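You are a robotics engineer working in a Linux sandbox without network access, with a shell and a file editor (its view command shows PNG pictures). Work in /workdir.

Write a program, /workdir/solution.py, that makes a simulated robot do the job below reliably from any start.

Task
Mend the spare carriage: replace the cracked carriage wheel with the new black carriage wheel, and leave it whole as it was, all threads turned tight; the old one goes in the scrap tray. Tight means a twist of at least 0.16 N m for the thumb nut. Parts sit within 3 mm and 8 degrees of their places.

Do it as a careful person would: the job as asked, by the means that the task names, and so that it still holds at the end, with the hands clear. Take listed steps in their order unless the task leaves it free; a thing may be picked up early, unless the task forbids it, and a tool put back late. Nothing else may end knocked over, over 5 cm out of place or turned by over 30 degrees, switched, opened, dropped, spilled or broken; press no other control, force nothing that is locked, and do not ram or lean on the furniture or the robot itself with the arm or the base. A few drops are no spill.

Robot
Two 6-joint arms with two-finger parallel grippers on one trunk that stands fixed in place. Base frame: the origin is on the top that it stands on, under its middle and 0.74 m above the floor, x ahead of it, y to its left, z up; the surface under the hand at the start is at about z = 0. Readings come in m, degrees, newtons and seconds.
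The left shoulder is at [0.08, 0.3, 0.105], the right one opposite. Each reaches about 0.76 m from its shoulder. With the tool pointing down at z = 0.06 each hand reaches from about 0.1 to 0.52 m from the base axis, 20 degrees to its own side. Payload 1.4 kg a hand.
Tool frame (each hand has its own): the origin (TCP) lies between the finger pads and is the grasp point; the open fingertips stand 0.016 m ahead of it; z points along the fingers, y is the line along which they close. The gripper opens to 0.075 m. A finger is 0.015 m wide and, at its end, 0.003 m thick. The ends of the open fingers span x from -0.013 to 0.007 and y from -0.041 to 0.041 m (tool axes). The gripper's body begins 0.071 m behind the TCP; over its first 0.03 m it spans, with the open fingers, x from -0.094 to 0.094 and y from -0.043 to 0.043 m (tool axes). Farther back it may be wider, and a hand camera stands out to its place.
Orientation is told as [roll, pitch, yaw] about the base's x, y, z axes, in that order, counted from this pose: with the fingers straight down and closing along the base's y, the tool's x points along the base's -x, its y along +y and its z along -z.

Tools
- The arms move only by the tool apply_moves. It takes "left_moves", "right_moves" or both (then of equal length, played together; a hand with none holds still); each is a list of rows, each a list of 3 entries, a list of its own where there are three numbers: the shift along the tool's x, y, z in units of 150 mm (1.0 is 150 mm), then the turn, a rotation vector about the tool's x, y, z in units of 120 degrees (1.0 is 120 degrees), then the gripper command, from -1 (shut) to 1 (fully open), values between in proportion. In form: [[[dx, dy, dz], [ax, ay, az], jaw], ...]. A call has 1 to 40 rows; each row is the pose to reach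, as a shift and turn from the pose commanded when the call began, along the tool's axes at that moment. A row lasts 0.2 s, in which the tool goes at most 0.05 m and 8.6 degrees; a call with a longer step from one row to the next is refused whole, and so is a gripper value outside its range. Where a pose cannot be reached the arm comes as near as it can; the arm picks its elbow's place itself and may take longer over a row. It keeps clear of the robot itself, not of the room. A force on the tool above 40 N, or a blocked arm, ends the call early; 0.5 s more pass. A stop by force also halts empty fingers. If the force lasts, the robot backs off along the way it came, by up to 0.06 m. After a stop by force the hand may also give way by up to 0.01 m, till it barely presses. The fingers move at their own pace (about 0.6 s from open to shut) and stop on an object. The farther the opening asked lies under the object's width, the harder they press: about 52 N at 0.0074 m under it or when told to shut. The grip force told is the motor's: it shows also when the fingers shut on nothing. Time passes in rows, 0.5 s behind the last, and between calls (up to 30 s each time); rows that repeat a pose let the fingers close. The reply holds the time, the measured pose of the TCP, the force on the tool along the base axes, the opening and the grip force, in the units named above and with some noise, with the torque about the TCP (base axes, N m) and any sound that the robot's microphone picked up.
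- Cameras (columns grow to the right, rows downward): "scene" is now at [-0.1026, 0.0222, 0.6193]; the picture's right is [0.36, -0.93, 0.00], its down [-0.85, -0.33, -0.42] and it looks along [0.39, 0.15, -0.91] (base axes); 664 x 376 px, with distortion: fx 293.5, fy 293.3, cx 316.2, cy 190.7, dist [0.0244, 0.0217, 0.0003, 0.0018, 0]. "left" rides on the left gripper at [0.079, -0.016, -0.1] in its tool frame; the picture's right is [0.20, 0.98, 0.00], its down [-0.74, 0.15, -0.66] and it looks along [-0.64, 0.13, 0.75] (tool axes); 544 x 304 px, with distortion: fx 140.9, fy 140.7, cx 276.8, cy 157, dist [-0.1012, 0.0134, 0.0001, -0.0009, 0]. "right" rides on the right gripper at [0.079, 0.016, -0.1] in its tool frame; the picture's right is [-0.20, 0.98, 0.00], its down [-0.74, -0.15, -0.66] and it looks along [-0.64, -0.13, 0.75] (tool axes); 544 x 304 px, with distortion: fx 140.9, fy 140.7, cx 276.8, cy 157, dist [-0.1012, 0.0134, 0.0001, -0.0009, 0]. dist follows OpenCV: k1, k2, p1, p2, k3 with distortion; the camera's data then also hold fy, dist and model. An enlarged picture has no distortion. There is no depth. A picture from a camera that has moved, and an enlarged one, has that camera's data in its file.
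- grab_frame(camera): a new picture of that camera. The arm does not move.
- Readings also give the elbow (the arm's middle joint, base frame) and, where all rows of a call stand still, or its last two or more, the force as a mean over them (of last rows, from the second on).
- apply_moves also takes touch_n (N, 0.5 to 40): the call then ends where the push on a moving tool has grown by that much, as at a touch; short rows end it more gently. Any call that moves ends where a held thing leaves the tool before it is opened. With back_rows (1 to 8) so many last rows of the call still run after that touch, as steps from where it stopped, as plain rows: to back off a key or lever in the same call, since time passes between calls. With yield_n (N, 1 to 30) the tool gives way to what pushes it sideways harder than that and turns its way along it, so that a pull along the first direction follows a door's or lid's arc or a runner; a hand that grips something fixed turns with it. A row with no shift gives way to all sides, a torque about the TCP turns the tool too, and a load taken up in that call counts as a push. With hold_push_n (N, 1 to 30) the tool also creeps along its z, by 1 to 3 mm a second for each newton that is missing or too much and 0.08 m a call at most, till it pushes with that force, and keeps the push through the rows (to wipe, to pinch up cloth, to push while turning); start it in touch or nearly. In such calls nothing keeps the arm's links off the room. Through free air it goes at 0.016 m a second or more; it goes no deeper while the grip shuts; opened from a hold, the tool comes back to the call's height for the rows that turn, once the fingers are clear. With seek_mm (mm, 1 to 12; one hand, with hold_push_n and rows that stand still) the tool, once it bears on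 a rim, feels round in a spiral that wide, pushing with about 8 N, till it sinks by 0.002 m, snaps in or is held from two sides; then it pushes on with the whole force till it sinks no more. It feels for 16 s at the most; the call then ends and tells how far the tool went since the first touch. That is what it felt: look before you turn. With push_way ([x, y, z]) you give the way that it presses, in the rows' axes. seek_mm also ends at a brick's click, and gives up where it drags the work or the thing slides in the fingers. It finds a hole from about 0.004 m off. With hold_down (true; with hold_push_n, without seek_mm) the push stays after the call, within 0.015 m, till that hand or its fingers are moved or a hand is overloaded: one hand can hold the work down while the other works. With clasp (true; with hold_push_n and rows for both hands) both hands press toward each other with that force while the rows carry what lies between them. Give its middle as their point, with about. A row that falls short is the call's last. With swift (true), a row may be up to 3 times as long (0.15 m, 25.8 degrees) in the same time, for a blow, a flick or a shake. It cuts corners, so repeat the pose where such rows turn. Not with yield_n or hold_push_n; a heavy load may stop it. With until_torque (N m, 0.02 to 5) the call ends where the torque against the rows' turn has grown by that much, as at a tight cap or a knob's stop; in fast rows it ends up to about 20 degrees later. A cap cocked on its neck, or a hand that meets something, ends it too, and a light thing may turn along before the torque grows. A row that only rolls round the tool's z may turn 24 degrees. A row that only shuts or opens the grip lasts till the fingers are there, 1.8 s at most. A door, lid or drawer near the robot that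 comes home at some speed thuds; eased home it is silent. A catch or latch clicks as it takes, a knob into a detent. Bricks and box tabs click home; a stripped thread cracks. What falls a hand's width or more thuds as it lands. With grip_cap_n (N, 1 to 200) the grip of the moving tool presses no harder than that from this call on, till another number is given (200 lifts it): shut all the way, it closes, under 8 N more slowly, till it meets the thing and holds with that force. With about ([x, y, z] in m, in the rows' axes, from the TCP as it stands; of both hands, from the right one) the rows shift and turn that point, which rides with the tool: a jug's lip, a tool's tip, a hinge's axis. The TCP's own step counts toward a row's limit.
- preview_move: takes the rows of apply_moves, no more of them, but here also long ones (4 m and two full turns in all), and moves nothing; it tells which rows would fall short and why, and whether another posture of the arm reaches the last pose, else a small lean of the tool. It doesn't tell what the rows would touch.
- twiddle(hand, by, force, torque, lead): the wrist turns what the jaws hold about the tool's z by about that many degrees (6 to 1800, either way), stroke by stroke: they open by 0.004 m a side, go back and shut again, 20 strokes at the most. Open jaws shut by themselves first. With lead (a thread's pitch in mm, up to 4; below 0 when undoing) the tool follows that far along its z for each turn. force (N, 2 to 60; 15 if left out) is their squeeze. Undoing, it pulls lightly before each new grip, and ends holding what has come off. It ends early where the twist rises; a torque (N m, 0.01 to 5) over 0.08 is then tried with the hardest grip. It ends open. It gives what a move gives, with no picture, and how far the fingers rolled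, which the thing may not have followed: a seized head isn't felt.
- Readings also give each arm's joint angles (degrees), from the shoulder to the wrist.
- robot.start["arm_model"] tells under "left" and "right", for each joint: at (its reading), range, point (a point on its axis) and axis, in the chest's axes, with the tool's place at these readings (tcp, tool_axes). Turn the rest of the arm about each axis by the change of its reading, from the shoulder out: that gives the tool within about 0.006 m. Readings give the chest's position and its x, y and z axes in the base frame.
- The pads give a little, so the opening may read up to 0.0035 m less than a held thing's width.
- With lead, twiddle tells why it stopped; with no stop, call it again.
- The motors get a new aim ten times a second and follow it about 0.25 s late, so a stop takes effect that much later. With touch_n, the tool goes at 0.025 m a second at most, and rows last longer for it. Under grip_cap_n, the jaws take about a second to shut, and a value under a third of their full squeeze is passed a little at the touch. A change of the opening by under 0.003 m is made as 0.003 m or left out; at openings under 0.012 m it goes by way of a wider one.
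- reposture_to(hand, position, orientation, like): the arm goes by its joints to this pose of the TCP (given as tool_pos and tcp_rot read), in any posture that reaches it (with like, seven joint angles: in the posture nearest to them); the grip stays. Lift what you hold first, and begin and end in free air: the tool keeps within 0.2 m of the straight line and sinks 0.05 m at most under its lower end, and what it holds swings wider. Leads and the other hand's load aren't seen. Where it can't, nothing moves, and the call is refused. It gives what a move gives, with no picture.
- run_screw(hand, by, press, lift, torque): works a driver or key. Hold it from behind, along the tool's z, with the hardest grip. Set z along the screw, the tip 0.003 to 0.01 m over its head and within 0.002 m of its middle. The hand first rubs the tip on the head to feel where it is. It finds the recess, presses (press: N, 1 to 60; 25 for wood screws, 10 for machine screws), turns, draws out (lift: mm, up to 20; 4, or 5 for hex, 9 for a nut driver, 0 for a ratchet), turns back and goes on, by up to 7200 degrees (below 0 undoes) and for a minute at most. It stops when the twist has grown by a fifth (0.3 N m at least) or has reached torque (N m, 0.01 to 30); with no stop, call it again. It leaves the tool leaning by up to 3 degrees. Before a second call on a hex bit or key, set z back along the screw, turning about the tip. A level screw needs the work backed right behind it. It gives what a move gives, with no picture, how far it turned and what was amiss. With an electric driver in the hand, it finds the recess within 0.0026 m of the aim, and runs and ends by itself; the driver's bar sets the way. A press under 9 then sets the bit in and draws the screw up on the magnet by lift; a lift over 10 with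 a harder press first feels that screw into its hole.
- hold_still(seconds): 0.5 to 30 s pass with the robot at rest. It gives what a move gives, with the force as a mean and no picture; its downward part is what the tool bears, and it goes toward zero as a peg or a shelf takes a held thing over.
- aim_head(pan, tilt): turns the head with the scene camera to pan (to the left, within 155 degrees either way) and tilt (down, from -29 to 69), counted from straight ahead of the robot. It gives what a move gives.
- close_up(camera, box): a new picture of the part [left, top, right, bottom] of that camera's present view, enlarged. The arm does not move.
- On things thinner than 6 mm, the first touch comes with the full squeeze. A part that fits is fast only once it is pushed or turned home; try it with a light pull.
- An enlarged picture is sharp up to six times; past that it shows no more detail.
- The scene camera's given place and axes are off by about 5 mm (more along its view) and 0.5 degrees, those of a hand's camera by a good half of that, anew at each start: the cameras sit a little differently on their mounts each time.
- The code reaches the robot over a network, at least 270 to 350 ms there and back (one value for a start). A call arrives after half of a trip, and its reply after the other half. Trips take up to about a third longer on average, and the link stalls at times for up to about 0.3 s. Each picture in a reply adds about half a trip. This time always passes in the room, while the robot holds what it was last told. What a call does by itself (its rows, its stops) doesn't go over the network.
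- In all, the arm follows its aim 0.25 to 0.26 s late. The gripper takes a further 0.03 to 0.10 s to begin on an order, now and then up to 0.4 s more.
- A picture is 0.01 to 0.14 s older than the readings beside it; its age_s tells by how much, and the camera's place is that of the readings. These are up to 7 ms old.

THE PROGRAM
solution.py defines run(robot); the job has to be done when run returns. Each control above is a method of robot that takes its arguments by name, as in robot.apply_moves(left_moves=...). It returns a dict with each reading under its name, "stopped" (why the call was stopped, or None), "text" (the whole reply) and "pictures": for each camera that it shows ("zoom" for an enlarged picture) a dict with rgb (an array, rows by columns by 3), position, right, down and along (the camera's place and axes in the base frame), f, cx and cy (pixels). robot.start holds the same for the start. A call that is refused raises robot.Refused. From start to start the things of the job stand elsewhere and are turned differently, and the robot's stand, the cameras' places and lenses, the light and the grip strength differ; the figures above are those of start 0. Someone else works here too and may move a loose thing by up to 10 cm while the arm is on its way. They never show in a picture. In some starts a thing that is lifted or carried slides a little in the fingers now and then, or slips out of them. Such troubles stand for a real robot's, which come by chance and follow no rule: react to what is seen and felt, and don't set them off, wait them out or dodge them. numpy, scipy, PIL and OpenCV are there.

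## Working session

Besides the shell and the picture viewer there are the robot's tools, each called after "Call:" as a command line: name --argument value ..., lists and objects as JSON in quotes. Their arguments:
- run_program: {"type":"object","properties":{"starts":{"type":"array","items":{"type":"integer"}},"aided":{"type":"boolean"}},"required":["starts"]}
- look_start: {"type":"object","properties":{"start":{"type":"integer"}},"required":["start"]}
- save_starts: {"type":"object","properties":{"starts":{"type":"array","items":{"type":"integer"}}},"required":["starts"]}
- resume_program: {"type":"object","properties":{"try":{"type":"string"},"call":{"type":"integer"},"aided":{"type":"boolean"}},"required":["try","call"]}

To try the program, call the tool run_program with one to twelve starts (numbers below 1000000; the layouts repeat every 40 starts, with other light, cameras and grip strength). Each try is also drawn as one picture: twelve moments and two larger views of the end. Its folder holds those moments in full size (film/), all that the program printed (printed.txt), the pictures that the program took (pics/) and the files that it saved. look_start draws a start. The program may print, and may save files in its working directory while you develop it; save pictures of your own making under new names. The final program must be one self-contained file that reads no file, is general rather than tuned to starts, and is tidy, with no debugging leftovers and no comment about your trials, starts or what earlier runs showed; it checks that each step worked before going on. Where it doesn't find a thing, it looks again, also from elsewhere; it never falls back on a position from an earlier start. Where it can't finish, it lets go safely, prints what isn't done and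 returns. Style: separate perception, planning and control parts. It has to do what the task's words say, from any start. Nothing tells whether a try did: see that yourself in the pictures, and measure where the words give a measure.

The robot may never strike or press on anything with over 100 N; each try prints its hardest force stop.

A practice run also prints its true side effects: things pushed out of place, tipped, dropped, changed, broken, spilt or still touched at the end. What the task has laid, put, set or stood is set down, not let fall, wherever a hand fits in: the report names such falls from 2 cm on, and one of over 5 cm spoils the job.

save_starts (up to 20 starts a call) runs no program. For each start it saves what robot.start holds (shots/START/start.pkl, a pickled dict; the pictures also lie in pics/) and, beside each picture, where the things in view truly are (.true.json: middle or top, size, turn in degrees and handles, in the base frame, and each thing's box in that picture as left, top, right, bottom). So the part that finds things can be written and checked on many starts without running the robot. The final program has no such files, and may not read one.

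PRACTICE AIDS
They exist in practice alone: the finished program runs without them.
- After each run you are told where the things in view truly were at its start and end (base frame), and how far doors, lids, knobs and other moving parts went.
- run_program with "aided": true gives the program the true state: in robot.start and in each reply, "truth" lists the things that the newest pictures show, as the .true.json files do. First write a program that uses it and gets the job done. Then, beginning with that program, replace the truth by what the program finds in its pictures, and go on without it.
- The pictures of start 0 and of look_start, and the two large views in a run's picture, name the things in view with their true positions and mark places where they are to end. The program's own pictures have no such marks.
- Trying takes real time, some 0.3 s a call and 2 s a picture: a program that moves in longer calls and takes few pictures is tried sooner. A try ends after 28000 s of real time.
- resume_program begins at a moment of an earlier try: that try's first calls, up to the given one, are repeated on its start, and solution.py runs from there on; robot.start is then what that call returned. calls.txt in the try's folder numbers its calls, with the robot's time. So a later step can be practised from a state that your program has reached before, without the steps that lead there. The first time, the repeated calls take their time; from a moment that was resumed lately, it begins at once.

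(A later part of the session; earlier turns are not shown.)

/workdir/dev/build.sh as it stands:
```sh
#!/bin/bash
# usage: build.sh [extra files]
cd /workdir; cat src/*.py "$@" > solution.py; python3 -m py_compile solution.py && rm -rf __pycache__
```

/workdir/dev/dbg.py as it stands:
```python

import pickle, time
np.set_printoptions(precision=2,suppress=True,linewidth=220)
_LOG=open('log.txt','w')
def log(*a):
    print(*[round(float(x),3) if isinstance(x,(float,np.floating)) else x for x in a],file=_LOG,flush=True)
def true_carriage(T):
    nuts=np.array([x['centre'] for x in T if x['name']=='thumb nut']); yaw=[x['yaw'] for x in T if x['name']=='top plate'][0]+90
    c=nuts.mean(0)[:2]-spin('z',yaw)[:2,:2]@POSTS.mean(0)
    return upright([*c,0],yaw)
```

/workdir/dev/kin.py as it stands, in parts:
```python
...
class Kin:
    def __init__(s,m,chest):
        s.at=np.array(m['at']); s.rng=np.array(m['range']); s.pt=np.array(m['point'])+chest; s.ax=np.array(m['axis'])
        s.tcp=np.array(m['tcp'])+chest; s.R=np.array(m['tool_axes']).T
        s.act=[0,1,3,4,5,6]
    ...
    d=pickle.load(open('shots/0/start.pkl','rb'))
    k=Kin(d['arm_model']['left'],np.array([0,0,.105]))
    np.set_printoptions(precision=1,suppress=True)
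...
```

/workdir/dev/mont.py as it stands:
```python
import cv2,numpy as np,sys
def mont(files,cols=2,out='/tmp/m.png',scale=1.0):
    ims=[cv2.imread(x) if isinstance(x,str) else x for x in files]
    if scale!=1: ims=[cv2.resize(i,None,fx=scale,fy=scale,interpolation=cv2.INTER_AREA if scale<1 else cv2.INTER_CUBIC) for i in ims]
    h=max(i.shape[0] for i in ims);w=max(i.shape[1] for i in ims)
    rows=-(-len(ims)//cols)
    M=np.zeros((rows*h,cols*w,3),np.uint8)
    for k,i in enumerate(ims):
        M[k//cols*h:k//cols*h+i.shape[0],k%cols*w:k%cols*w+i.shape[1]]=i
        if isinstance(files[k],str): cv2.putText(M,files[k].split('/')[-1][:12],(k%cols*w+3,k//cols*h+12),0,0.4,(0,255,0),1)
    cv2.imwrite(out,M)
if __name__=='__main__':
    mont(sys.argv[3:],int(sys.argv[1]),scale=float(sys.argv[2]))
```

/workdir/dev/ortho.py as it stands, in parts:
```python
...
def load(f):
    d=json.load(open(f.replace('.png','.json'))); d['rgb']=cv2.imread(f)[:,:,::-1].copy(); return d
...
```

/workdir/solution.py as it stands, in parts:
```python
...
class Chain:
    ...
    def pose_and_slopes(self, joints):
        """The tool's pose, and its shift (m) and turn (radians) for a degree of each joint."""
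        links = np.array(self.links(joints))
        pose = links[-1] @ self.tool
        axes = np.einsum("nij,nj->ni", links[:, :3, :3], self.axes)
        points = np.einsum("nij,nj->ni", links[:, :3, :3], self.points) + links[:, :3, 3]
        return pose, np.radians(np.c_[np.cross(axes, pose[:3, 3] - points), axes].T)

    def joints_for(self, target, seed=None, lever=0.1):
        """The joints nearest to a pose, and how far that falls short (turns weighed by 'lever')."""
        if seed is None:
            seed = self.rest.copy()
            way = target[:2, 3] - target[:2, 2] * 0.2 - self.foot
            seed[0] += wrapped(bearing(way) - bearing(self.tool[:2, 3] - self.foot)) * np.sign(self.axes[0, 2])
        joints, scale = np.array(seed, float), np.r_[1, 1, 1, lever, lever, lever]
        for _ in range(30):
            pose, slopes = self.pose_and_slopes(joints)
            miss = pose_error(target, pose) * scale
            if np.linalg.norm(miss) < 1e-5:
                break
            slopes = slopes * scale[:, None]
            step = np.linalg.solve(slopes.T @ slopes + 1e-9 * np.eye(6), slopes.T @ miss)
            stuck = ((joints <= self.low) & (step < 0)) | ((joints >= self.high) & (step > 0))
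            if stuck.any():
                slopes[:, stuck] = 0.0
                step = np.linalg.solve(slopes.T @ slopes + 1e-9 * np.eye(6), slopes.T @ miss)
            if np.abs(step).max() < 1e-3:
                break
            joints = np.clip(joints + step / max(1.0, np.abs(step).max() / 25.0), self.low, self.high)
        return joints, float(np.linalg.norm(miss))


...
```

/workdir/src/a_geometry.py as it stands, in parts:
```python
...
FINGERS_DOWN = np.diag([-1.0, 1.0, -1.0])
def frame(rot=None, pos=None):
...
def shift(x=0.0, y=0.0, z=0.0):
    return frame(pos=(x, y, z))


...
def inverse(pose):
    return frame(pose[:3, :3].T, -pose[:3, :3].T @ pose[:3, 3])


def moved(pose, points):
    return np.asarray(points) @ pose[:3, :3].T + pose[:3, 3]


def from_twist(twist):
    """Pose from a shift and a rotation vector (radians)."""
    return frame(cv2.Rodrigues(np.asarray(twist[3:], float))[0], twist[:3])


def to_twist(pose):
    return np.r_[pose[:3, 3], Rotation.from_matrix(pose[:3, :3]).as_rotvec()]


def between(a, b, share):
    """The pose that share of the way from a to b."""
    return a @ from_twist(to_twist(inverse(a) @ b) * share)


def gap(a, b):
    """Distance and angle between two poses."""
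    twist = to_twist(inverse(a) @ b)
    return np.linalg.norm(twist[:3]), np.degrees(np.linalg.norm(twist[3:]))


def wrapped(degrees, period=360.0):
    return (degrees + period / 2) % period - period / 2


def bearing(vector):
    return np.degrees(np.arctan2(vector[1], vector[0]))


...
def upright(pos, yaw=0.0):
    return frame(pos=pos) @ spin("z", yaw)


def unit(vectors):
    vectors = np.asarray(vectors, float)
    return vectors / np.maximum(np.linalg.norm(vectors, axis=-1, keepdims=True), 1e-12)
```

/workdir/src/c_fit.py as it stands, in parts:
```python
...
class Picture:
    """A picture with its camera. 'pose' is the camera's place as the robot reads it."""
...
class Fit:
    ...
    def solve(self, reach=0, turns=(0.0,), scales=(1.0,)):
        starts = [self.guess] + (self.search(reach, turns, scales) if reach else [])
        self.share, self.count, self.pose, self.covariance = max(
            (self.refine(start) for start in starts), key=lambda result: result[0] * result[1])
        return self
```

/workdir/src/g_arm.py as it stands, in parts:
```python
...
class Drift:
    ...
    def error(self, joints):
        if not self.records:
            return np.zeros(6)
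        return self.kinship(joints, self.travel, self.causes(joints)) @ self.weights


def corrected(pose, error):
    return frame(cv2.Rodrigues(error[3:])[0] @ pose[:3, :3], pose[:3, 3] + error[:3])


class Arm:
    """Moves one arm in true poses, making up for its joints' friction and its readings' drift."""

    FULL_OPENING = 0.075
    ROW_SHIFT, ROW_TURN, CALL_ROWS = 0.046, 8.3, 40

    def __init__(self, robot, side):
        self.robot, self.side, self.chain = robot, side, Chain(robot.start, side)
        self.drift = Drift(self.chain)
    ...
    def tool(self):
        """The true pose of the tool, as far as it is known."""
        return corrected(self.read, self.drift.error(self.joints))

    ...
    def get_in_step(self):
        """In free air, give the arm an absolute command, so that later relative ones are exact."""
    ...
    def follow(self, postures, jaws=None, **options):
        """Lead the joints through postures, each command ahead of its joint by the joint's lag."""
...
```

Call:
run_program --starts '[0]' --aided true

```text
start 0: the program ran to its end; ended at 811 s after 319 calls; force stops 0; side effects: none; picture: runs/010_start0/film.png
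truly, at the start (base frame, m): wheel spacer middle [0.32, -0.07, 0.014], turned -90.0 degrees; wheel spacer middle [0.32, -0.07, 0.038], turned -90.0 degrees; black carriage wheel middle [0.244, -0.195, 0.006], turned 102.0 degrees; wheel spacer middle [0.396, -0.018, 0.014], turned -90.0 degrees; wheel spacer middle [0.396, -0.018, 0.038], turned -90.0 degrees; black carriage wheel middle [0.396, -0.018, 0.026], turned -90.0 degrees; black carriage wheel middle [0.396, -0.122, 0.026], turned -90.0 degrees; top plate middle [0.358, -0.07, 0.058], turned -90.0 degrees; thumb nut middle [0.32, -0.07, 0.06], turned -90.0 degrees; thumb nut middle [0.396, -0.018, 0.06], turned -90.0 degrees; thumb nut middle [0.396, -0.122, 0.06], turned -90.0 degrees; cracked carriage wheel middle [0.32, -0.07, 0.026], turned -90.0 degrees; scrap tray top [0.383, 0.191, 0.004], turned -100.0 degrees; scrap tray middle [0.383, 0.191, 0.015], turned -100.0 degrees; carriage plate middle [0.36, -0.07, 0.032], turned -90.0 degrees; work gloves middle [0.654, 0.428, 0.013], turned -80.0 degrees
truly, at the end (base frame, m): wheel spacer middle [0.319, -0.069, 0.038], turned -91.0 degrees; black carriage wheel middle [0.244, -0.195, 0.006], turned 102.0 degrees; wheel spacer middle [0.395, -0.017, 0.014], turned -90.0 degrees; wheel spacer middle [0.395, -0.017, 0.038], turned -90.0 degrees; black carriage wheel middle [0.395, -0.017, 0.026], turned -90.0 degrees; black carriage wheel middle [0.395, -0.121, 0.026], turned -90.0 degrees; top plate middle [0.356, -0.07, 0.058], turned -90.0 degrees; thumb nut middle [0.319, -0.069, 0.06], turned 42.0 degrees; thumb nut middle [0.395, -0.017, 0.06], turned -90.0 degrees; thumb nut middle [0.395, -0.121, 0.06], turned -90.0 degrees; cracked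 carriage wheel middle [0.319, -0.069, 0.026], turned -91.0 degrees; scrap tray top [0.383, 0.191, 0.004], turned -100.0 degrees; carriage plate middle [0.359, -0.069, 0.032], turned -90.0 degrees; scrap tray middle [0.383, 0.191, 0.015], turned -100.0 degrees; leaflet middle [0.618, -0.019, 0.133], turned -103.0 degrees; work gloves middle [0.654, 0.428, 0.013], turned -80.0 degrees
```

```bash
cd /workdir && cut -c1-220 runs/010_start0/log.txt | grep -v "^  look" | awk '!/turned/ || NR%3==0 || /until|stop|torque/'
```

```text
cal True [-1.6  -0.91 -1.69  0.97 -2.05 -0.24]
settled t 20.3 err [-1.34 -1.52 -1.99 -0.26  0.34  0.09] F [-1.9 -1.  -1.1] T [0.04 0.   0.  ] o 45.9 0.1 None 
0 turned t 26.0 err [ 0.21  0.55 -0.53 -0.15  0.07 -0.31] F [ 1.6  1.9 -0.3] T [ 0.03 -0.31 -0.08] o 27.1 51.7 None 
3 turned t 70.8 err [-0.18  1.35  1.18  0.61  0.   -0.09] F [5.2 3.8 3.5] T [-0.09  0.25 -0.07] o 27.1 51.3 None 
  part 0.806 50 [ 0.07 -0.34  0.45] z 55.113 tilt 0.553
5 turned t 100.8 err [-0.73  0.63  0.79  0.34 -0.12 -0.15] F [3.3 1.1 1.2] T [-0.15  0.09 -0.07] o 28.4 51.8 None 
  part 0.839 52 [-0.15 -0.22  0.43] z 56.763 tilt 0.605
10 turned t 175.3 err [-0.12  0.31 -0.   -0.15  0.05 -0.19] F [0.9 0.1 0.4] T [ 0.22 -0.29 -0.07] o 28.7 51.5 None 
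  part 0.903 56 [ 0.   -0.11  0.24] z 58.236 tilt 0.53
12 turned t 205.3 err [-0.45  0.03 -0.85 -0.09  0.08 -0.21] F [2.7 2.3 0.8] T [-0.02 -0.06 -0.06] o 27.1 51.9 None 
15 turned t 249.6 err [-0.06  0.73 -0.39 -0.12  0.17 -0.29] F [4.  2.4 1. ] T [ 0.02 -0.05 -0.08] o 27.1 51.8 None 
  part 0.823 51 [-0.04  0.03  0.27] z 59.941 tilt 0.74
  part 0.903 56 [ 0.04 -0.15  0.25] z 60.329 tilt 0.647
  part 0.823 51 [-0.33 -0.14  0.14] z 60.643 tilt 0.692
18 turned t 297.9 err [-1.18  0.82 -1.6  -0.06 -0.07  0.02] F [3.6 3.6 1.4] T [ 0.   -0.09 -0.07] o 27.1 51.6 None 
  part 0.855 53 [-0.53 -0.21  0.07] z 60.987 tilt 0.722
pre t 320.4 err [-1.72 -1.64 -1.96 -0.11  0.36 -0.09] F [-1.1 -0.6 -0.7] T [0.   0.01 0.01] o 46.2 0.1 None 
shut t 322.2 err [-1.9  -1.34 -2.06 -0.11  0.36 -0.09] F [-0.2 -0.3  0.5] T [-0.01  0.02  0.03] o 28.7 52.0 None 
  part 0.889 40 [ 0.64  0.43 -0.22] z 60.773 tilt 0.673
H [ -2.42  -0.25  -1.65   2.23 -17.69  -2.15]
lift t 325.6 err [-0.29 -0.91 -0.73 -0.17  0.17  0.1 ] F [ 0.4 -0.3 -3.2] T [ 0.07  0.   -0.03] o 28.7 52.1 None 
  part 0.911 41 [-0.18 -0.03  0.15] z 77.265 tilt 0.795
----- plain 0 0
  part 0.889 40 [ 0.14  0.1  -0.13] z 66.218 tilt 0.383
hover nut at [-3.71 -2.22 65.46] tilt 0.807 F [-1.9 -2.3 -2.9] None 
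63 nut at [-1.99 -3.12 64.36] tilt 0.694 F [0.2 1.5 5.8] None 
57 nut at [-2.98 -1.16 64.16] tilt 0.605 F [ 2.1  1.2 10.7] None 
  part 0.889 40 [ 0.02  0.01 -0.02] z 64.134 tilt 0.717
----- plain 0 0.002
  part 0.911 41 [ 0.13  0.04 -0.12] z 68.656 tilt 0.214
hover nut at [-0.93  0.68 67.66] tilt 0.273 F [-1.9 -0.9 -1.1] None 
63 nut at [-2.95  0.45 64.49] tilt 0.491 F [1.4 0.3 7.3] None 
57 nut at [-1.55 -0.56 64.09] tilt 0.512 F [0.9 1.5 7.8] None 
  part 0.867 39 [ 0.    0.   -0.04] z 64.052 tilt 0.509
----- plain 0 0.003
  part 0.867 39 [-0.05  0.01 -0.02] z 68.225 tilt 0.765
hover nut at [-2.14  1.95 65.33] tilt 0.723 F [-2.1 -1.9 -1.8] None 
63 nut at [-0.93  1.41 64.97] tilt 0.025 F [3.  2.9 3.9] None 
57 nut at [-1.93  2.77 64.18] tilt 0.094 F [ 2.   0.3 11.1] None 
  part 0.889 40 [-0.03  0.02  0.05] z 64.233 tilt 0.156
----- plain 0.003 0
  part 0.889 40 [-0.03 -0.09  0.08] z 66.774 tilt 0.574
hover nut at [ 1.95 -1.18 67.65] tilt 0.251 F [-1.3 -0.2 -0.9] None 
63 nut at [ 0.56 -0.79 64.18] tilt 0.371 F [0.7 0.2 5.5] None 
57 nut at [ 1.78 -2.18 63.97] tilt 0.167 F [ 1.4  1.1 10.1] None 
  part 0.911 41 [0.01 0.03 0.01] z 63.978 tilt 0.095
----- trem 0 0
  part 0.867 39 [ 0.02  0.02 -0.03] z 66.724 tilt 0.73
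hover nut at [-1.8  -2.19 65.74] tilt 0.7 F [-0.4 -0.3 -1.6] None 
57 nut at [ 0.14  0.15 60.31] tilt 0.185 F [1.8 0.9 2.1] None 
  part 0.889 40 [-0.23 -0.16  0.29] z 60.601 tilt 0.492
----- trem 0 0.002
  part 0.909 40 [-0.42 -0.24  0.39] z 68.355 tilt 0.418
hover nut at [-1.9   0.53 67.55] tilt 0.35 F [0.9 2.1 0.3] None 
57 nut at [-1.04  1.61 65.11] tilt 0.223 F [0.8 1.2 4.9] None 
  part 0.886 39 [ 0.28  0.27 -0.25] z 64.862 tilt 0.865
----- trem 0 0.003
  part 0.889 40 [ 0.58  0.27 -0.46] z 67.88 tilt 0.098
hover nut at [-2.6   1.5  68.11] tilt 0.318 F [-2.4 -1.8 -1.3] None 
57 nut at [-0.11  2.51 64.38] tilt 0.407 F [-0.3 -0.5  4.5] None 
  part 0.889 40 [-0.09  0.01  0.09] z 64.47 tilt 0.602
----- trem 0.003 0
  part 0.909 40 [-0.22 -0.09  0.18] z 68.172 tilt 0.626
hover nut at [ 1.96 -0.67 66.05] tilt 0.268 F [-1.  -1.7 -0.5] None 
57 nut at [ 1.08 -0.38 60.26] tilt 0.278 F [-0.3  1.   3.5] None 
  part 0.909 40 [ 0.12 -0.01 -0.1 ] z 60.167 tilt 0.628
----- trem -0.003 0
  part 0.909 40 [ 0.13  0.13 -0.18] z 67.923 tilt 0.218
hover nut at [-3.78  0.05 68.15] tilt 0.183 F [-1.8 -1.  -2. ] None 
57 nut at [-4.99 -1.19 64.37] tilt 0.022 F [-0.2  1.1  4.7] None 
  part 0.955 42 [-0.07 -0.11  0.14] z 64.5 tilt 0.301
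----- trem 0 0
  part 0.886 39 [-0.18 -0.23  0.28] z 67.1 tilt 0.829
hover nut at [-0.38 -0.04 67.74] tilt 0.186 F [-0.2 -0.1 -0.6] None 
57 nut at [-0.04 -0.04 60.74] tilt 0.099 F [1.6 1.5 1.2] None 
  part 0.909 40 [ 0.12  0.14 -0.11] z 60.628 tilt 0.464
  part 0.903 56 [ 0.47 -0.47  1.28] z 60.781 tilt 0.572
0 turned t 529.0 err [ 0.03 -0.83 -1.71 -0.15 -0.01  0.32] F [-1.4 -0.5  2.1] T [ 0.03 -0.08  0.06] o 27.1 51.7 None 
  part 0.742 46 [-0.25  0.32  1.09] z 60.176 tilt 0.28
2 turned t 560.5 err [-1.22  0.2  -3.03 -0.05  0.49  0.1 ] F [-3.4 -1.9 -0.1] T [ 0.34 -0.15  0.09] o 28.7 52.3 None 
  part 0.774 48 [-0.22  0.79  0.26] z 58.785 tilt 0.187
4 turned t 591.9 err [-1.73  0.41 -1.87  0.15  0.44  0.33] F [-1.7 -0.7 -0.1] T [ 0.15 -0.17  0.08] o 28.7 51.6 None 
  part 0.839 52 [-0.06  0.53  0.72] z 57.857 tilt 0.142
9 turned t 670.0 err [-0.83  0.51 -1.5  -0.04  0.08  0.62] F [-0.7  1.6  3.5] T [-0.24  0.02  0.06] o 27.1 51.8 None 
  part 0.823 51 [-0.2   0.54  0.24] z 56.446 tilt 0.37
11 turned t 701.0 err [-2.09  1.13 -1.98 -0.01  0.67  0.29] F [-2.7 -2.   0.1] T [ 0.17 -0.12  0.1 ] o 28.4 51.7 None 
  part 0.774 48 [-0.21  0.42  0.59] z 55.391 tilt 0.421
13 turned t 732.1 err [-1.41  1.13 -2.04 -0.01  0.68  0.38] F [-3.2 -1.9 -0.1] T [ 0.36 -0.22  0.08] o 28.7 52.3 None 
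  part 0.887 55 [-0.04  0.37  0.49] z 54.234 tilt 0.294
18 turned t 804.6 err [  2.11  -2.53  -0.41  -0.01  -0.22 113.62] F [-0.5  1.1  0. ] T [-0.06  0.01 -0.28] o 28.4 51.8 stopped in row 3 (right hand): the torque grew by the amount asked; the commanded pose is now the mea
time_s: 804.6
left_tool_pos: [0.3962, 0.2939, 0.1146]
left_tcp_rot: [-0.6, 0.9, 0.4]
left_ft_force: [0.6, 0.6, 0.7]
left_torque: [0.0, -0.03, -0.02]
left_opening: 0.0749
left_gripper_force: 0.0
left_joint angles: [0.6, 25.1, 0.0, 76.4, 79.4, 89.3, 0.9]
left_elbow: [0.1919, 0.299, 0.3439]
right_tool_pos: [0.3221, -0.0601, 0.071]
right_tcp_rot: [-2.2, -12.3, 102.0]
right_ft_force: [-0.5, 1.1, 0.0]
right_torque: [-0.06, 0.01, -0.28]
right_opening: 0.0284
right_gripper_force: 51.8
right_joint angles: [44.1, 16.3, 0.0, 97.2, 58.0, 80.9, -57.0]
right_elbow: [0.128, -0.2339, 0.358]
right joints allow a turn about the tool's z of: [190.0, -50.0]
chest position: [-0.0001, 0.0001, 0.105]
chest axes: [[1.0, 0.0, 0.0], [0.0, 1.0, 0.0], [0.0, 0.0, 1.0]]
head pan, tilt: [21.2, 65.4]
stopped in row 3 (right hand): the torque grew by the amount asked; the commanded pose is now the measured one
yaw 54.233
still t 806.2 err [ 0.39 -0.2  -0.41  0.16 -0.08  0.58] F [ 0.   1.8 -1.1] T [-0.12  0.03 -0.26] o 28.4 52.2 None 
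open t 807.7 err [ 1.14 -0.2  -0.44  0.13 -0.35  1.62] F [0.4 0.6 0.2] T [-0.03 -0.03 -0.04] o 46.5 0.0 None 
sync t 808.8 err [ 0.86  0.1  -0.44  0.13 -0.35  1.62] F [ 0.4  0.4 -1.1] T [0.   0.02 0.02] o 46.5 0.1 None 
up t 811.1 err [-0.38 -1.35 -1.26 -0.2   0.11 -0.43] F [-1.  -0.2 -2.8] T [ 0.07 -0.04  0.03] o 46.5 0.1 None 
```

```bash
cd /workdir
python3 - <<'EOF'
import re
p='/workdir/src/a_geometry.py'; s=open(p).read()
s=s.replace('''def moved(pose, points):
    return np.asarray(points) @ pose[:3, :3].T + pose[:3, 3]
''','''def moved(pose, points):
    """Points carried by a pose, or by each of a stack of poses."""
    if pose.ndim == 2:
        return np.asarray(points) @ pose[:3, :3].T + pose[:3, 3]
    return np.asarray(points) @ np.swapaxes(pose[..., :3, :3], -1, -2) + pose[..., None, :3, 3]


def rotations(vectors):
    """Rotation matrices of rotation vectors (radians)."""
    return Rotation.from_rotvec(np.reshape(vectors, (-1, 3))).as_matrix().reshape(np.shape(vectors) + (3,))


def pose_error(target, pose):
    """Shift and rotation vector, along the base's axes, from a pose to a target."""
    turn = target[..., :3, :3] @ np.swapaxes(pose[..., :3, :3], -1, -2)
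    vectors = Rotation.from_matrix(turn.reshape(-1, 3, 3)).as_rotvec().reshape(turn.shape[:-1])
    return np.concatenate([target[..., :3, 3] - pose[..., :3, 3], vectors], -1)


def corrected(pose, error):
    """A pose after a shift and a turn along the base's axes."""
    out = np.array(pose)
    out[..., :3, :3] = rotations(error[..., 3:]) @ pose[..., :3, :3]
    out[..., :3, 3] += error[..., :3]
    return out
''')
s=s.replace('''def bearing(vector):
    return np.degrees(np.arctan2(vector[1], vector[0]))''','''def bearing(vector):
    return np.degrees(np.arctan2(vector[..., 1], vector[..., 0]))''')
s=s.replace("return frame(cv2.Rodrigues(np.asarray(twist[3:], float))[0], twist[:3])","return frame(rotations(twist[3:]), twist[:3])")
open(p,'w').write(s)
EOF
cat > src/e_kin.py <<'EOF'


# ======================================================================
# Planning: the arm's chain
# ======================================================================

class Chain:
    """Kinematics of one arm over its six moving joints, in the base frame; takes stacks of postures too."""

    def __init__(self, start, side):
        model = start["arm_model"][side]
        chest = frame(np.array(start["chest axes"], float).T, start["chest position"])
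        self.moving = [i for i, (low, high) in enumerate(model["range"]) if high > low]
        self.rest = np.array(model["at"], float)[self.moving]
        self.low, self.high = np.array(model["range"], float)[self.moving].T
        self.points = moved(chest, model["point"])[self.moving]
        self.axes = unit(np.array(model["axis"])[self.moving] @ chest[:3, :3].T)
        axes = Rotation.from_matrix(np.array(model["tool_axes"]).T).as_matrix()
        self.tool = chest @ frame(axes, model["tcp"])
        self.foot = self.points[0, :2]

    def links(self, joints):
        """How each link has moved from the model's posture, and where its joint is."""
        turns = rotations(self.axes * np.radians(joints - self.rest)[..., None])
        links = np.zeros(turns.shape[:-2] + (4, 4))
        links[..., :3, :3], links[..., 3, 3] = turns, 1.0
        links[..., :3, 3] = self.points - (turns @ self.points[..., None])[..., 0]
        for k in range(1, len(self.axes)):
            links[..., k, :, :] = links[..., k - 1, :, :] @ links[..., k, :, :]
        return links, (links[..., :3, :3] @ self.points[..., None])[..., 0] + links[..., :3, 3]

    def pose(self, joints):
        return self.links(joints)[0][..., -1, :, :] @ self.tool

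    def pose_and_slopes(self, joints):
        """The tool's pose, and its shift (m) and turn (radians) for a degree of each joint."""
        links, points = self.links(joints)
        pose = links[..., -1, :, :] @ self.tool
        axes = (links[..., :3, :3] @ self.axes[..., None])[..., 0]
        slopes = np.concatenate([np.cross(axes, pose[..., None, :3, 3] - points), axes], -1)
        return pose, np.radians(np.swapaxes(slopes, -1, -2))

    def seed(self, target):
        """The model's posture, swung round toward a target."""
        joints = np.zeros(target.shape[:-2] + (1,)) + self.rest
        way = bearing(target[..., :2, 3] - self.foot) - bearing(self.tool[:2, 3] - self.foot)
        joints[..., 0] += wrapped(way) * np.sign(self.axes[0, 2])
        return joints

    def joints_for(self, target, seed=None, lever=0.1, margin=0.0):
        """The joints nearest to a pose, and how far that falls short (turns weighed by 'lever')."""
        low, high, scale = self.low + margin, self.high - margin, np.r_[1, 1, 1, lever, lever, lever]
        joints = np.clip(self.seed(target) if seed is None else np.zeros(target.shape[:-2] + (1,)) + seed, low, high)

        def step_for(slopes, miss):
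            across = np.swapaxes(slopes, -1, -2)
            return np.linalg.solve(across @ slopes + 1e-9 * np.eye(6), across @ miss[..., None])[..., 0]

        for _ in range(25):
            pose, slopes = self.pose_and_slopes(joints)
            miss, slopes = pose_error(target, pose) * scale, slopes * scale[:, None]
            step = step_for(slopes, miss)
            stuck = ((joints <= low) & (step < 0)) | ((joints >= high) & (step > 0))
            if stuck.any():
                step = step_for(slopes * ~stuck[..., None, :], miss)
            size = np.abs(step).max(-1, keepdims=True)
            if size.max() < 2e-3:
                break
            joints = np.clip(joints + step / np.maximum(1.0, size / 25.0), low, high)
        return joints, np.linalg.norm(miss, axis=-1)

    def skeleton(self, joints):
        """Points along the arm from the table to the wrist's last joint."""
        corners = np.vstack([[*self.foot, 0.0], self.links(joints)[1]])
        return np.vstack([np.linspace(a, b, 6) for a, b in zip(corners, corners[1:])])
EOF
python3 - <<'EOF'
p='/workdir/src/g_arm.py'; s=open(p).read()
i=s.index('def corrected'); j=s.index('class Arm')
s=s[:i]+s[j:]
open(p,'w').write(s)
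EOF
cd dev && python3 - <<'EOF'
from lib import *
st=pickle.load(open('../shots/0/start.pkl','rb'))
print(st['arm_model']['left'])
ch=Chain(st,'left'); print(ch.low,ch.high,ch.rest); print(ch.points*1e3); print(ch.tool)
T=np.array([upright([0.06+r,0.3,z],0)@frame(FINGERS_DOWN) for r in (0.1,.12,.15,.2,.3,.4,.44) for z in (0.01,.15)])
t=time.time(); J,s=ch.joints_for(T); print(time.time()-t); print(np.c_[T[:,[0,2],3],J,s*1e3])
t=time.time(); J,s=ch.joints_for(T[8]); print(time.time()-t,J,s)
print(ch.links(ch.joints_for(T[7])[0])[1])
EOF
```

```text
{'at': [0.58, 25.05, 0.0, 76.39, 79.38, 89.35, 0.9], 'range': [[-148.0, 173.0], [-88.0, 118.0], [0.0, 0.0], [2.0, 175.0], [-88.0, 88.0], [2.0, 178.0], [-118.0, 118.0]], 'point': [[0.06, 0.3, -0.0409], [0.08, 0.2998, 0.0], [0.08, 0.2998, 0.0], [0.1918, 0.2986, 0.2392], [0.4438, 0.2961, 0.2494], [0.4822, 0.2957, 0.1748], [0.4422, 0.2957, 0.1401]], 'axis': [[0.0, 0.0, -1.0], [0.0101, 1.0, 0.0], [0.0, 0.0, 0.0], [0.0101, 1.0, 0.0], [0.0101, 1.0, 0.0], [0.9998, -0.0101, -0.0144], [0.0145, 0.0112, 0.9998]], 'slides': [False, False, False, False, False, False, False], 'tcp': [0.3964, 0.294, 0.0098], 'tool_axes': [[-0.9999, -0.0056, 0.0145], [-0.0058, 0.9999, -0.0111], [-0.0145, -0.0112, -0.9998]]}
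[-148.  -88.    2.  -88.    2. -118.] [173. 118. 175.  88. 178. 118.] [ 0.58 25.05 76.39 79.38 89.35  0.9 ]
[[ 59.9 300.1  64.1]
 [ 79.9 299.9 105. ]
 [191.7 298.7 344.2]
 [443.7 296.2 354.4]
 [482.1 295.8 279.8]
 [442.1 295.8 245.1]]
[[-1.   -0.01 -0.01  0.4 ]
 [-0.01  1.   -0.01  0.29]
 [ 0.01 -0.01 -1.    0.11]
 [ 0.    0.    0.    1.  ]]
0.006054878234863281
[[  0.16   0.01   0.03 -24.54 150.4   54.13  90.     0.03   0.  ]
 [  0.16   0.15   0.03 -27.76 119.72  88.    90.     0.03   0.11]
 [  0.18   0.01   0.03 -18.9  147.14  51.75  90.     0.02   0.  ]
 [  0.18   0.15   0.03 -23.32 117.31  86.01  90.     0.02   0.  ]
 [  0.21   0.01   0.02 -11.15 141.73  49.42  90.     0.02   0.  ]
 [  0.21   0.15   0.02 -16.75 113.12  83.63  90.     0.02   0.  ]
 [  0.26   0.01   0.02   0.33 131.52  48.15  90.     0.02   0.  ]
 [  0.26   0.15   0.02  -5.91 104.52  81.39  90.     0.02   0.  ]
 [  0.36   0.01   0.01  20.68 106.87  52.45  90.     0.01   0.  ]
 [  0.36   0.15   0.01  16.23  80.29  83.47  90.     0.01   0.  ]
 [  0.46   0.01   0.01  42.08  73.27  64.65  90.     0.01   0.  ]
 [  0.46   0.15   0.01  36.83  49.79  88.    90.     0.01   9.97]
 [  0.5    0.01   0.01  53.44  53.04  73.52  90.     0.01   0.  ]
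 [  0.5    0.15   0.01  43.77  38.13  88.    90.     0.01  18.78]]
0.001631021499633789 [  0.01  20.68 106.87  52.45  90.     0.01] 4.2013709554615425e-09
[[0.06 0.3  0.06]
 [0.08 0.3  0.1 ]
 [0.05 0.3  0.37]
 [0.3  0.3  0.39]
 [0.34 0.3  0.32]
 [0.3  0.3  0.28]]
```

```bash
cd /workdir && cat > dev/x5.py <<'EOF'

def run(robot):
    data={'start':robot.start}
    arms=[Arm(robot,s) for s in ('left','right')]
    for a in arms:
        a.get_in_step(); out=55*np.sign(a.chain.foot[1])
        J=[a.joints]+[a.chain.joints_for(upright([*a.chain.foot,0],az)@shift(.2,0,.13)@frame(FINGERS_DOWN))[0] for az in (0,out)]
        a.follow([j for p,q in zip(J,J[1:]) for j in np.linspace(p,q,9)[1:]])
        log(a.stopped,a.reply['time_s'],a.joints)
    data['views']=[]
    for pan in (0,35,-35):
        r=robot.aim_head(pan=pan,tilt=58); log(r['text'][-200:],list(r['pictures']))
        if 'scene' not in r['pictures']: r=robot.grab_frame(camera='scene')
        data['views'].append(r)
    r=robot.aim_head(pan=0,tilt=58); wide=Picture(robot.grab_frame(camera='scene')['pictures']['scene'])
    T=robot.start['truth']+[t for v in data['views'] for t in v['truth']]; data['zooms']={}
    for name,size in (('carriage plate',.11),('scrap tray',.08),('black carriage wheel',.04)):
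        for t in T:
            if t['name']==name and 'centre' in t and (name[0]!='b' or t['centre'][2]<.01):
                pts=np.array(t['centre'])+size*np.array([[1,0,0],[-1,0,0],[0,1,0],[0,-1,0]])
                class R:
                    def close_up(s,**k):
                        r=robot.close_up(**k); data['zooms'][name]=r['pictures']['zoom'],t; return r
                close_up(R(),'scene',wide,moved(inverse(wide.pose),pts),8,110,400); break
    pickle.dump(data,open('data.pkl','wb'))
EOF
dev/build.sh dev/dbg.py dev/x5.py
```

```text
(no output)
```

Call:
run_program --starts '[2,4,6,7,8,10,14,21]' --aided true

```text
start 2: the program ran to its end; ended at 21 s after 15 calls; force stops 0; side effects: none; picture: runs/011_start2/film.png
truly, at the start (base frame, m): wheel spacer middle [0.346, -0.106, 0.014], turned -45.0 degrees; wheel spacer middle [0.346, -0.106, 0.038], turned -45.0 degrees; black carriage wheel middle [0.281, -0.272, 0.006], turned -120.0 degrees; wheel spacer middle [0.363, -0.016, 0.014], turned -45.0 degrees; wheel spacer middle [0.363, -0.016, 0.038], turned -45.0 degrees; black carriage wheel middle [0.363, -0.016, 0.026], turned -45.0 degrees; wheel spacer middle [0.437, -0.089, 0.014], turned -45.0 degrees; black carriage wheel middle [0.437, -0.089, 0.026], turned -45.0 degrees; top plate middle [0.373, -0.079, 0.058], turned -45.0 degrees; thumb nut middle [0.346, -0.106, 0.06], turned -45.0 degrees; thumb nut middle [0.363, -0.016, 0.06], turned -45.0 degrees; thumb nut middle [0.437, -0.089, 0.06], turned -45.0 degrees; cracked carriage wheel middle [0.346, -0.106, 0.026], turned -45.0 degrees; scrap tray top [0.214, 0.078, 0.004], turned -58.0 degrees; work gloves middle [0.231, 0.482, 0.013], turned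 -35.0 degrees; carriage plate middle [0.375, -0.078, 0.032], turned -45.0 degrees
truly, at the end (base frame, m): wheel spacer middle [0.346, -0.106, 0.014], turned -45.0 degrees; wheel spacer middle [0.346, -0.106, 0.038], turned -45.0 degrees; black carriage wheel middle [0.281, -0.272, 0.006], turned -120.0 degrees; wheel spacer middle [0.363, -0.016, 0.014], turned -45.0 degrees; wheel spacer middle [0.363, -0.016, 0.038], turned -45.0 degrees; black carriage wheel middle [0.363, -0.016, 0.026], turned -45.0 degrees; wheel spacer middle [0.437, -0.089, 0.014], turned -45.0 degrees; black carriage wheel middle [0.437, -0.089, 0.026], turned -45.0 degrees; top plate middle [0.373, -0.079, 0.058], turned -45.0 degrees; thumb nut middle [0.346, -0.106, 0.06], turned -45.0 degrees; thumb nut middle [0.363, -0.016, 0.06], turned -45.0 degrees; thumb nut middle [0.437, -0.089, 0.06], turned -45.0 degrees; cracked carriage wheel middle [0.346, -0.106, 0.026], turned -45.0 degrees; scrap tray top [0.214, 0.078, 0.004], turned -58.0 degrees; work gloves middle [0.231, 0.482, 0.013], turned -35.0 degrees; scrap tray middle [0.214, 0.078, 0.015], turned -58.0 degrees

start 4: the program ran to its end; ended at 21 s after 15 calls; force stops 0; side effects: none; picture: runs/011_start4/film.png
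truly, at the start (base frame, m): black carriage wheel middle [0.227, 0.172, 0.006], turned -138.0 degrees; wheel spacer middle [0.444, 0.238, 0.014], turned -135.0 degrees; black carriage wheel middle [0.444, 0.238, 0.026], turned -135.0 degrees; wheel spacer middle [0.371, 0.164, 0.014], turned -135.0 degrees; wheel spacer middle [0.371, 0.164, 0.038], turned -135.0 degrees; black carriage wheel middle [0.371, 0.164, 0.026], turned -135.0 degrees; top plate middle [0.38, 0.228, 0.058], turned -135.0 degrees; thumb nut middle [0.354, 0.255, 0.06], turned -135.0 degrees; thumb nut middle [0.444, 0.238, 0.06], turned -135.0 degrees; thumb nut middle [0.371, 0.164, 0.06], turned -135.0 degrees; cracked carriage wheel middle [0.354, 0.255, 0.026], turned -135.0 degrees; scrap tray top [0.566, 0.431, 0.004], turned -131.0 degrees; carriage plate middle [0.382, 0.226, 0.032], turned -135.0 degrees; duct tape middle [0.233, -0.361, 0.024], turned -115.0 degrees; scrap tray middle [0.566, 0.431, 0.015], turned -131.0 degrees; leaflet middle [0.502, -0.023, 0.133], turned -131.0 degrees
truly, at the end (base frame, m): black carriage wheel middle [0.227, 0.172, 0.006], turned -138.0 degrees; black carriage wheel middle [0.444, 0.238, 0.026], turned -135.0 degrees; black carriage wheel middle [0.371, 0.164, 0.026], turned -135.0 degrees; top plate middle [0.38, 0.228, 0.058], turned -135.0 degrees; thumb nut middle [0.354, 0.255, 0.06], turned -135.0 degrees; thumb nut middle [0.444, 0.238, 0.06], turned -135.0 degrees; thumb nut middle [0.371, 0.164, 0.06], turned -135.0 degrees; cracked carriage wheel middle [0.354, 0.255, 0.026], turned -135.0 degrees; scrap tray top [0.566, 0.431, 0.004], turned -131.0 degrees; duct tape middle [0.233, -0.361, 0.024], turned -115.0 degrees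; carriage plate middle [0.382, 0.226, 0.032], turned -135.0 degrees; leaflet middle [0.502, -0.023, 0.133], turned -131.0 degrees; scrap tray middle [0.566, 0.431, 0.015], turned -131.0 degrees

start 6: the program ran to its end; ended at 21 s after 15 calls; force stops 0; side effects: none; picture: runs/011_start6/film.png
truly, at the start (base frame, m): black carriage wheel middle [0.443, 0.036, 0.006], turned -170.0 degrees; wheel spacer middle [0.363, -0.016, 0.014], turned -45.0 degrees; wheel spacer middle [0.363, -0.016, 0.038], turned -45.0 degrees; black carriage wheel middle [0.363, -0.016, 0.026], turned -45.0 degrees; wheel spacer middle [0.437, -0.089, 0.014], turned -45.0 degrees; wheel spacer middle [0.437, -0.089, 0.038], turned -45.0 degrees; black carriage wheel middle [0.437, -0.089, 0.026], turned -45.0 degrees; top plate middle [0.373, -0.079, 0.058], turned -45.0 degrees; thumb nut middle [0.346, -0.106, 0.06], turned -45.0 degrees; thumb nut middle [0.363, -0.016, 0.06], turned -45.0 degrees; thumb nut middle [0.437, -0.089, 0.06], turned -45.0 degrees; cracked carriage wheel middle [0.346, -0.106, 0.026], turned -45.0 degrees; scrap tray top [0.181, 0.068, 0.004], turned -12.0 degrees; carriage plate middle [0.375, -0.078, 0.032], turned -45.0 degrees; work gloves middle [0.231, 0.482, 0.013], turned -35.0 degrees; leaflet middle [0.632, 0.083, 0.133], turned -51.0 degrees
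truly, at the end (base frame, m): black carriage wheel middle [0.443, 0.036, 0.006], turned -170.0 degrees; wheel spacer middle [0.363, -0.016, 0.014], turned -45.0 degrees; wheel spacer middle [0.363, -0.016, 0.038], turned -45.0 degrees; black carriage wheel middle [0.363, -0.016, 0.026], turned -45.0 degrees; wheel spacer middle [0.437, -0.089, 0.014], turned -45.0 degrees; black carriage wheel middle [0.437, -0.089, 0.026], turned -45.0 degrees; top plate middle [0.373, -0.079, 0.058], turned -45.0 degrees; thumb nut middle [0.346, -0.106, 0.06], turned -45.0 degrees; thumb nut middle [0.363, -0.016, 0.06], turned -45.0 degrees; thumb nut middle [0.437, -0.089, 0.06], turned -45.0 degrees; cracked carriage wheel middle [0.346, -0.106, 0.026], turned -45.0 degrees; scrap tray top [0.181, 0.068, 0.004], turned -12.0 degrees; work gloves middle [0.231, 0.482, 0.013], turned -35.0 degrees; scrap tray middle [0.181, 0.068, 0.015], turned -12.0 degrees; carriage plate middle [0.375, -0.078, 0.032], turned -45.0 degrees

start 7: the program ran to its end; ended at 21 s after 15 calls; force stops 0; side effects: none; picture: runs/011_start7/film.png
truly, at the start (base frame, m): black carriage wheel middle [0.247, 0.195, 0.006], turned 36.0 degrees; wheel spacer middle [0.55, 0.202, 0.014], turned -135.0 degrees; black carriage wheel middle [0.55, 0.202, 0.026], turned -135.0 degrees; wheel spacer middle [0.477, 0.129, 0.014], turned -135.0 degrees; wheel spacer middle [0.477, 0.129, 0.038], turned -135.0 degrees; black carriage wheel middle [0.477, 0.129, 0.026], turned -135.0 degrees; top plate middle [0.486, 0.192, 0.058], turned -135.0 degrees; thumb nut middle [0.46, 0.219, 0.06], turned -135.0 degrees; thumb nut middle [0.55, 0.202, 0.06], turned -135.0 degrees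; thumb nut middle [0.477, 0.129, 0.06], turned -135.0 degrees; cracked carriage wheel middle [0.46, 0.219, 0.026], turned -135.0 degrees; scrap tray top [0.638, 0.363, 0.004], turned -150.0 degrees; duct tape middle [0.339, -0.396, 0.024], turned -115.0 degrees; carriage plate middle [0.488, 0.191, 0.032], turned -135.0 degrees; scrap tray middle [0.638, 0.363, 0.015], turned -150.0 degrees; leaflet middle [0.707, 0.059, 0.133], turned -132.0 degrees
truly, at the end (base frame, m): black carriage wheel middle [0.247, 0.195, 0.006], turned 36.0 degrees; wheel spacer middle [0.477, 0.129, 0.038], turned -135.0 degrees; black carriage wheel middle [0.477, 0.129, 0.026], turned -135.0 degrees; top plate middle [0.486, 0.192, 0.058], turned -135.0 degrees; thumb nut middle [0.46, 0.219, 0.06], turned -135.0 degrees; thumb nut middle [0.55, 0.202, 0.06], turned -135.0 degrees; thumb nut middle [0.477, 0.129, 0.06], turned -135.0 degrees; cracked carriage wheel middle [0.46, 0.219, 0.026], turned -135.0 degrees; scrap tray top [0.638, 0.363, 0.004], turned -150.0 degrees; duct tape middle [0.339, -0.396, 0.024], turned -115.0 degrees; carriage plate middle [0.488, 0.191, 0.032], turned -135.0 degrees

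start 8: the program ran to its end; ended at 20 s after 14 calls; force stops 0; side effects: none; picture: runs/011_start8/film.png
truly, at the start (base frame, m): wheel spacer middle [0.389, 0.148, 0.014], turned -135.0 degrees; wheel spacer middle [0.389, 0.148, 0.038], turned -135.0 degrees; black carriage wheel middle [0.349, -0.094, 0.006], turned 50.0 degrees; wheel spacer middle [0.479, 0.132, 0.014], turned -135.0 degrees; black carriage wheel middle [0.479, 0.132, 0.026], turned -135.0 degrees; wheel spacer middle [0.406, 0.058, 0.014], turned -135.0 degrees; wheel spacer middle [0.406, 0.058, 0.038], turned -135.0 degrees; black carriage wheel middle [0.406, 0.058, 0.026], turned -135.0 degrees; top plate middle [0.416, 0.122, 0.058], turned -135.0 degrees; thumb nut middle [0.389, 0.148, 0.06], turned -135.0 degrees; thumb nut middle [0.479, 0.132, 0.06], turned -135.0 degrees; thumb nut middle [0.406, 0.058, 0.06], turned -135.0 degrees; cracked carriage wheel middle [0.389, 0.148, 0.026], turned -135.0 degrees; scrap tray top [0.523, 0.364, 0.004], turned -91.0 degrees; scrap tray middle [0.523, 0.364, 0.015], turned -91.0 degrees; duct tape middle [0.269, -0.467, 0.024], turned -115.0 degrees
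truly, at the end (base frame, m): black carriage wheel middle [0.349, -0.094, 0.006], turned 50.0 degrees; black carriage wheel middle [0.479, 0.132, 0.026], turned -135.0 degrees; wheel spacer middle [0.406, 0.058, 0.014], turned -135.0 degrees; wheel spacer middle [0.406, 0.058, 0.038], turned -135.0 degrees; black carriage wheel middle [0.406, 0.058, 0.026], turned -135.0 degrees; top plate middle [0.416, 0.122, 0.058], turned -135.0 degrees; thumb nut middle [0.389, 0.148, 0.06], turned -135.0 degrees; thumb nut middle [0.479, 0.132, 0.06], turned -135.0 degrees; thumb nut middle [0.406, 0.058, 0.06], turned -135.0 degrees; cracked carriage wheel middle [0.389, 0.148, 0.026], turned -135.0 degrees; scrap tray top [0.523, 0.364, 0.004], turned -91.0 degrees; duct tape middle [0.269, -0.467, 0.024], turned -115.0 degrees; scrap tray middle [0.523, 0.364, 0.015], turned -91.0 degrees; carriage plate middle [0.417, 0.12, 0.032], turned -135.0 degrees

start 10: the program ran to its end; ended at 23 s after 15 calls; force stops 0; side effects: none; picture: runs/011_start10/film.png
truly, at the start (base frame, m): black carriage wheel middle [0.161, -0.082, 0.006], turned -37.0 degrees; wheel spacer middle [0.396, -0.018, 0.014], turned -90.0 degrees; wheel spacer middle [0.396, -0.018, 0.038], turned -90.0 degrees; black carriage wheel middle [0.396, -0.018, 0.026], turned -90.0 degrees; black carriage wheel middle [0.396, -0.122, 0.026], turned -90.0 degrees; top plate middle [0.358, -0.07, 0.058], turned -90.0 degrees; thumb nut middle [0.32, -0.07, 0.06], turned -90.0 degrees; thumb nut middle [0.396, -0.018, 0.06], turned -90.0 degrees; thumb nut middle [0.396, -0.122, 0.06], turned -90.0 degrees; cracked carriage wheel middle [0.32, -0.07, 0.026], turned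 -90.0 degrees; scrap tray top [0.403, 0.198, 0.004], turned -79.0 degrees; scrap tray middle [0.403, 0.198, 0.015], turned -79.0 degrees; leaflet middle [0.568, -0.158, 0.133], turned -95.0 degrees; carriage plate middle [0.36, -0.07, 0.032], turned -90.0 degrees; work gloves middle [0.654, 0.428, 0.013], turned -80.0 degrees; duct tape middle [0.67, -0.59, 0.024], turned -70.0 degrees
truly, at the end (base frame, m): black carriage wheel middle [0.161, -0.082, 0.006], turned -37.0 degrees; wheel spacer middle [0.396, -0.018, 0.014], turned -90.0 degrees; wheel spacer middle [0.396, -0.018, 0.038], turned -90.0 degrees; black carriage wheel middle [0.396, -0.018, 0.026], turned -90.0 degrees; black carriage wheel middle [0.396, -0.122, 0.026], turned -90.0 degrees; top plate middle [0.358, -0.07, 0.058], turned -90.0 degrees; thumb nut middle [0.32, -0.07, 0.06], turned -90.0 degrees; thumb nut middle [0.396, -0.018, 0.06], turned -90.0 degrees; thumb nut middle [0.396, -0.122, 0.06], turned -90.0 degrees; cracked carriage wheel middle [0.32, -0.07, 0.026], turned -90.0 degrees; scrap tray top [0.403, 0.198, 0.004], turned -79.0 degrees; scrap tray middle [0.403, 0.198, 0.015], turned -79.0 degrees

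start 14: the program ran to its end; ended at 22 s after 14 calls; force stops 0; side effects: none; picture: runs/011_start14/film.png
truly, at the start (base frame, m): wheel spacer middle [0.389, 0.219, 0.014], turned -135.0 degrees; black carriage wheel middle [0.284, 0.334, 0.006], turned -57.0 degrees; wheel spacer middle [0.479, 0.202, 0.014], turned -135.0 degrees; black carriage wheel middle [0.479, 0.202, 0.026], turned -135.0 degrees; wheel spacer middle [0.406, 0.129, 0.014], turned -135.0 degrees; wheel spacer middle [0.406, 0.129, 0.038], turned -135.0 degrees; black carriage wheel middle [0.406, 0.129, 0.026], turned -135.0 degrees; top plate middle [0.416, 0.192, 0.058], turned -135.0 degrees; thumb nut middle [0.389, 0.219, 0.06], turned -135.0 degrees; thumb nut middle [0.479, 0.202, 0.06], turned -135.0 degrees; thumb nut middle [0.406, 0.129, 0.06], turned -135.0 degrees; cracked carriage wheel middle [0.389, 0.219, 0.026], turned -135.0 degrees; scrap tray top [0.683, 0.405, 0.004], turned -154.0 degrees; carriage plate middle [0.417, 0.191, 0.032], turned -135.0 degrees; duct tape middle [0.269, -0.396, 0.024], turned -115.0 degrees; leaflet middle [0.544, 0.005, 0.133], turned -138.0 degrees
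truly, at the end (base frame, m): black carriage wheel middle [0.284, 0.334, 0.006], turned -57.0 degrees; black carriage wheel middle [0.479, 0.202, 0.026], turned -135.0 degrees; black carriage wheel middle [0.406, 0.129, 0.026], turned -135.0 degrees; top plate middle [0.416, 0.192, 0.058], turned -135.0 degrees; thumb nut middle [0.389, 0.219, 0.06], turned -135.0 degrees; thumb nut middle [0.479, 0.202, 0.06], turned -135.0 degrees; thumb nut middle [0.406, 0.129, 0.06], turned -135.0 degrees; cracked carriage wheel middle [0.389, 0.219, 0.026], turned -135.0 degrees; scrap tray top [0.683, 0.405, 0.004], turned -154.0 degrees; duct tape middle [0.269, -0.396, 0.024], turned -115.0 degrees; carriage plate middle [0.417, 0.191, 0.032], turned -135.0 degrees

start 21: the program ran to its end; ended at 21 s after 15 calls; force stops 0; side effects: none; picture: runs/011_start21/film.png
truly, at the start (base frame, m): wheel spacer middle [0.32, -0.07, 0.014], turned -90.0 degrees; wheel spacer middle [0.32, -0.07, 0.038], turned -90.0 degrees; black carriage wheel middle [0.342, -0.367, 0.006], turned 137.0 degrees; wheel spacer middle [0.396, -0.018, 0.014], turned -90.0 degrees; wheel spacer middle [0.396, -0.018, 0.038], turned -90.0 degrees; black carriage wheel middle [0.396, -0.018, 0.026], turned -90.0 degrees; black carriage wheel middle [0.396, -0.122, 0.026], turned -90.0 degrees; top plate middle [0.358, -0.07, 0.058], turned -90.0 degrees; thumb nut middle [0.32, -0.07, 0.06], turned -90.0 degrees; thumb nut middle [0.396, -0.018, 0.06], turned -90.0 degrees; thumb nut middle [0.396, -0.122, 0.06], turned -90.0 degrees; cracked carriage wheel middle [0.32, -0.07, 0.026], turned -90.0 degrees; scrap tray top [0.439, 0.199, 0.004], turned -108.0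 degrees; scrap tray middle [0.439, 0.199, 0.015], turned -108.0 degrees; leaflet middle [0.622, -0.159, 0.133], turned -77.0 degrees; carriage plate middle [0.36, -0.07, 0.032], turned -90.0 degrees
truly, at the end (base frame, m): black carriage wheel middle [0.342, -0.367, 0.006], turned 137.0 degrees; wheel spacer middle [0.396, -0.018, 0.014], turned -90.0 degrees; wheel spacer middle [0.396, -0.018, 0.038], turned -90.0 degrees; black carriage wheel middle [0.396, -0.018, 0.026], turned -90.0 degrees; black carriage wheel middle [0.396, -0.122, 0.026], turned -90.0 degrees; top plate middle [0.358, -0.07, 0.058], turned -90.0 degrees; thumb nut middle [0.32, -0.07, 0.06], turned -90.0 degrees; thumb nut middle [0.396, -0.018, 0.06], turned -90.0 degrees; thumb nut middle [0.396, -0.122, 0.06], turned -90.0 degrees; cracked carriage wheel middle [0.32, -0.07, 0.026], turned -90.0 degrees; scrap tray top [0.439, 0.199, 0.004], turned -108.0 degrees; scrap tray middle [0.439, 0.199, 0.015], turned -108.0 degrees; carriage plate middle [0.36, -0.07, 0.032], turned -90.0 degrees
```

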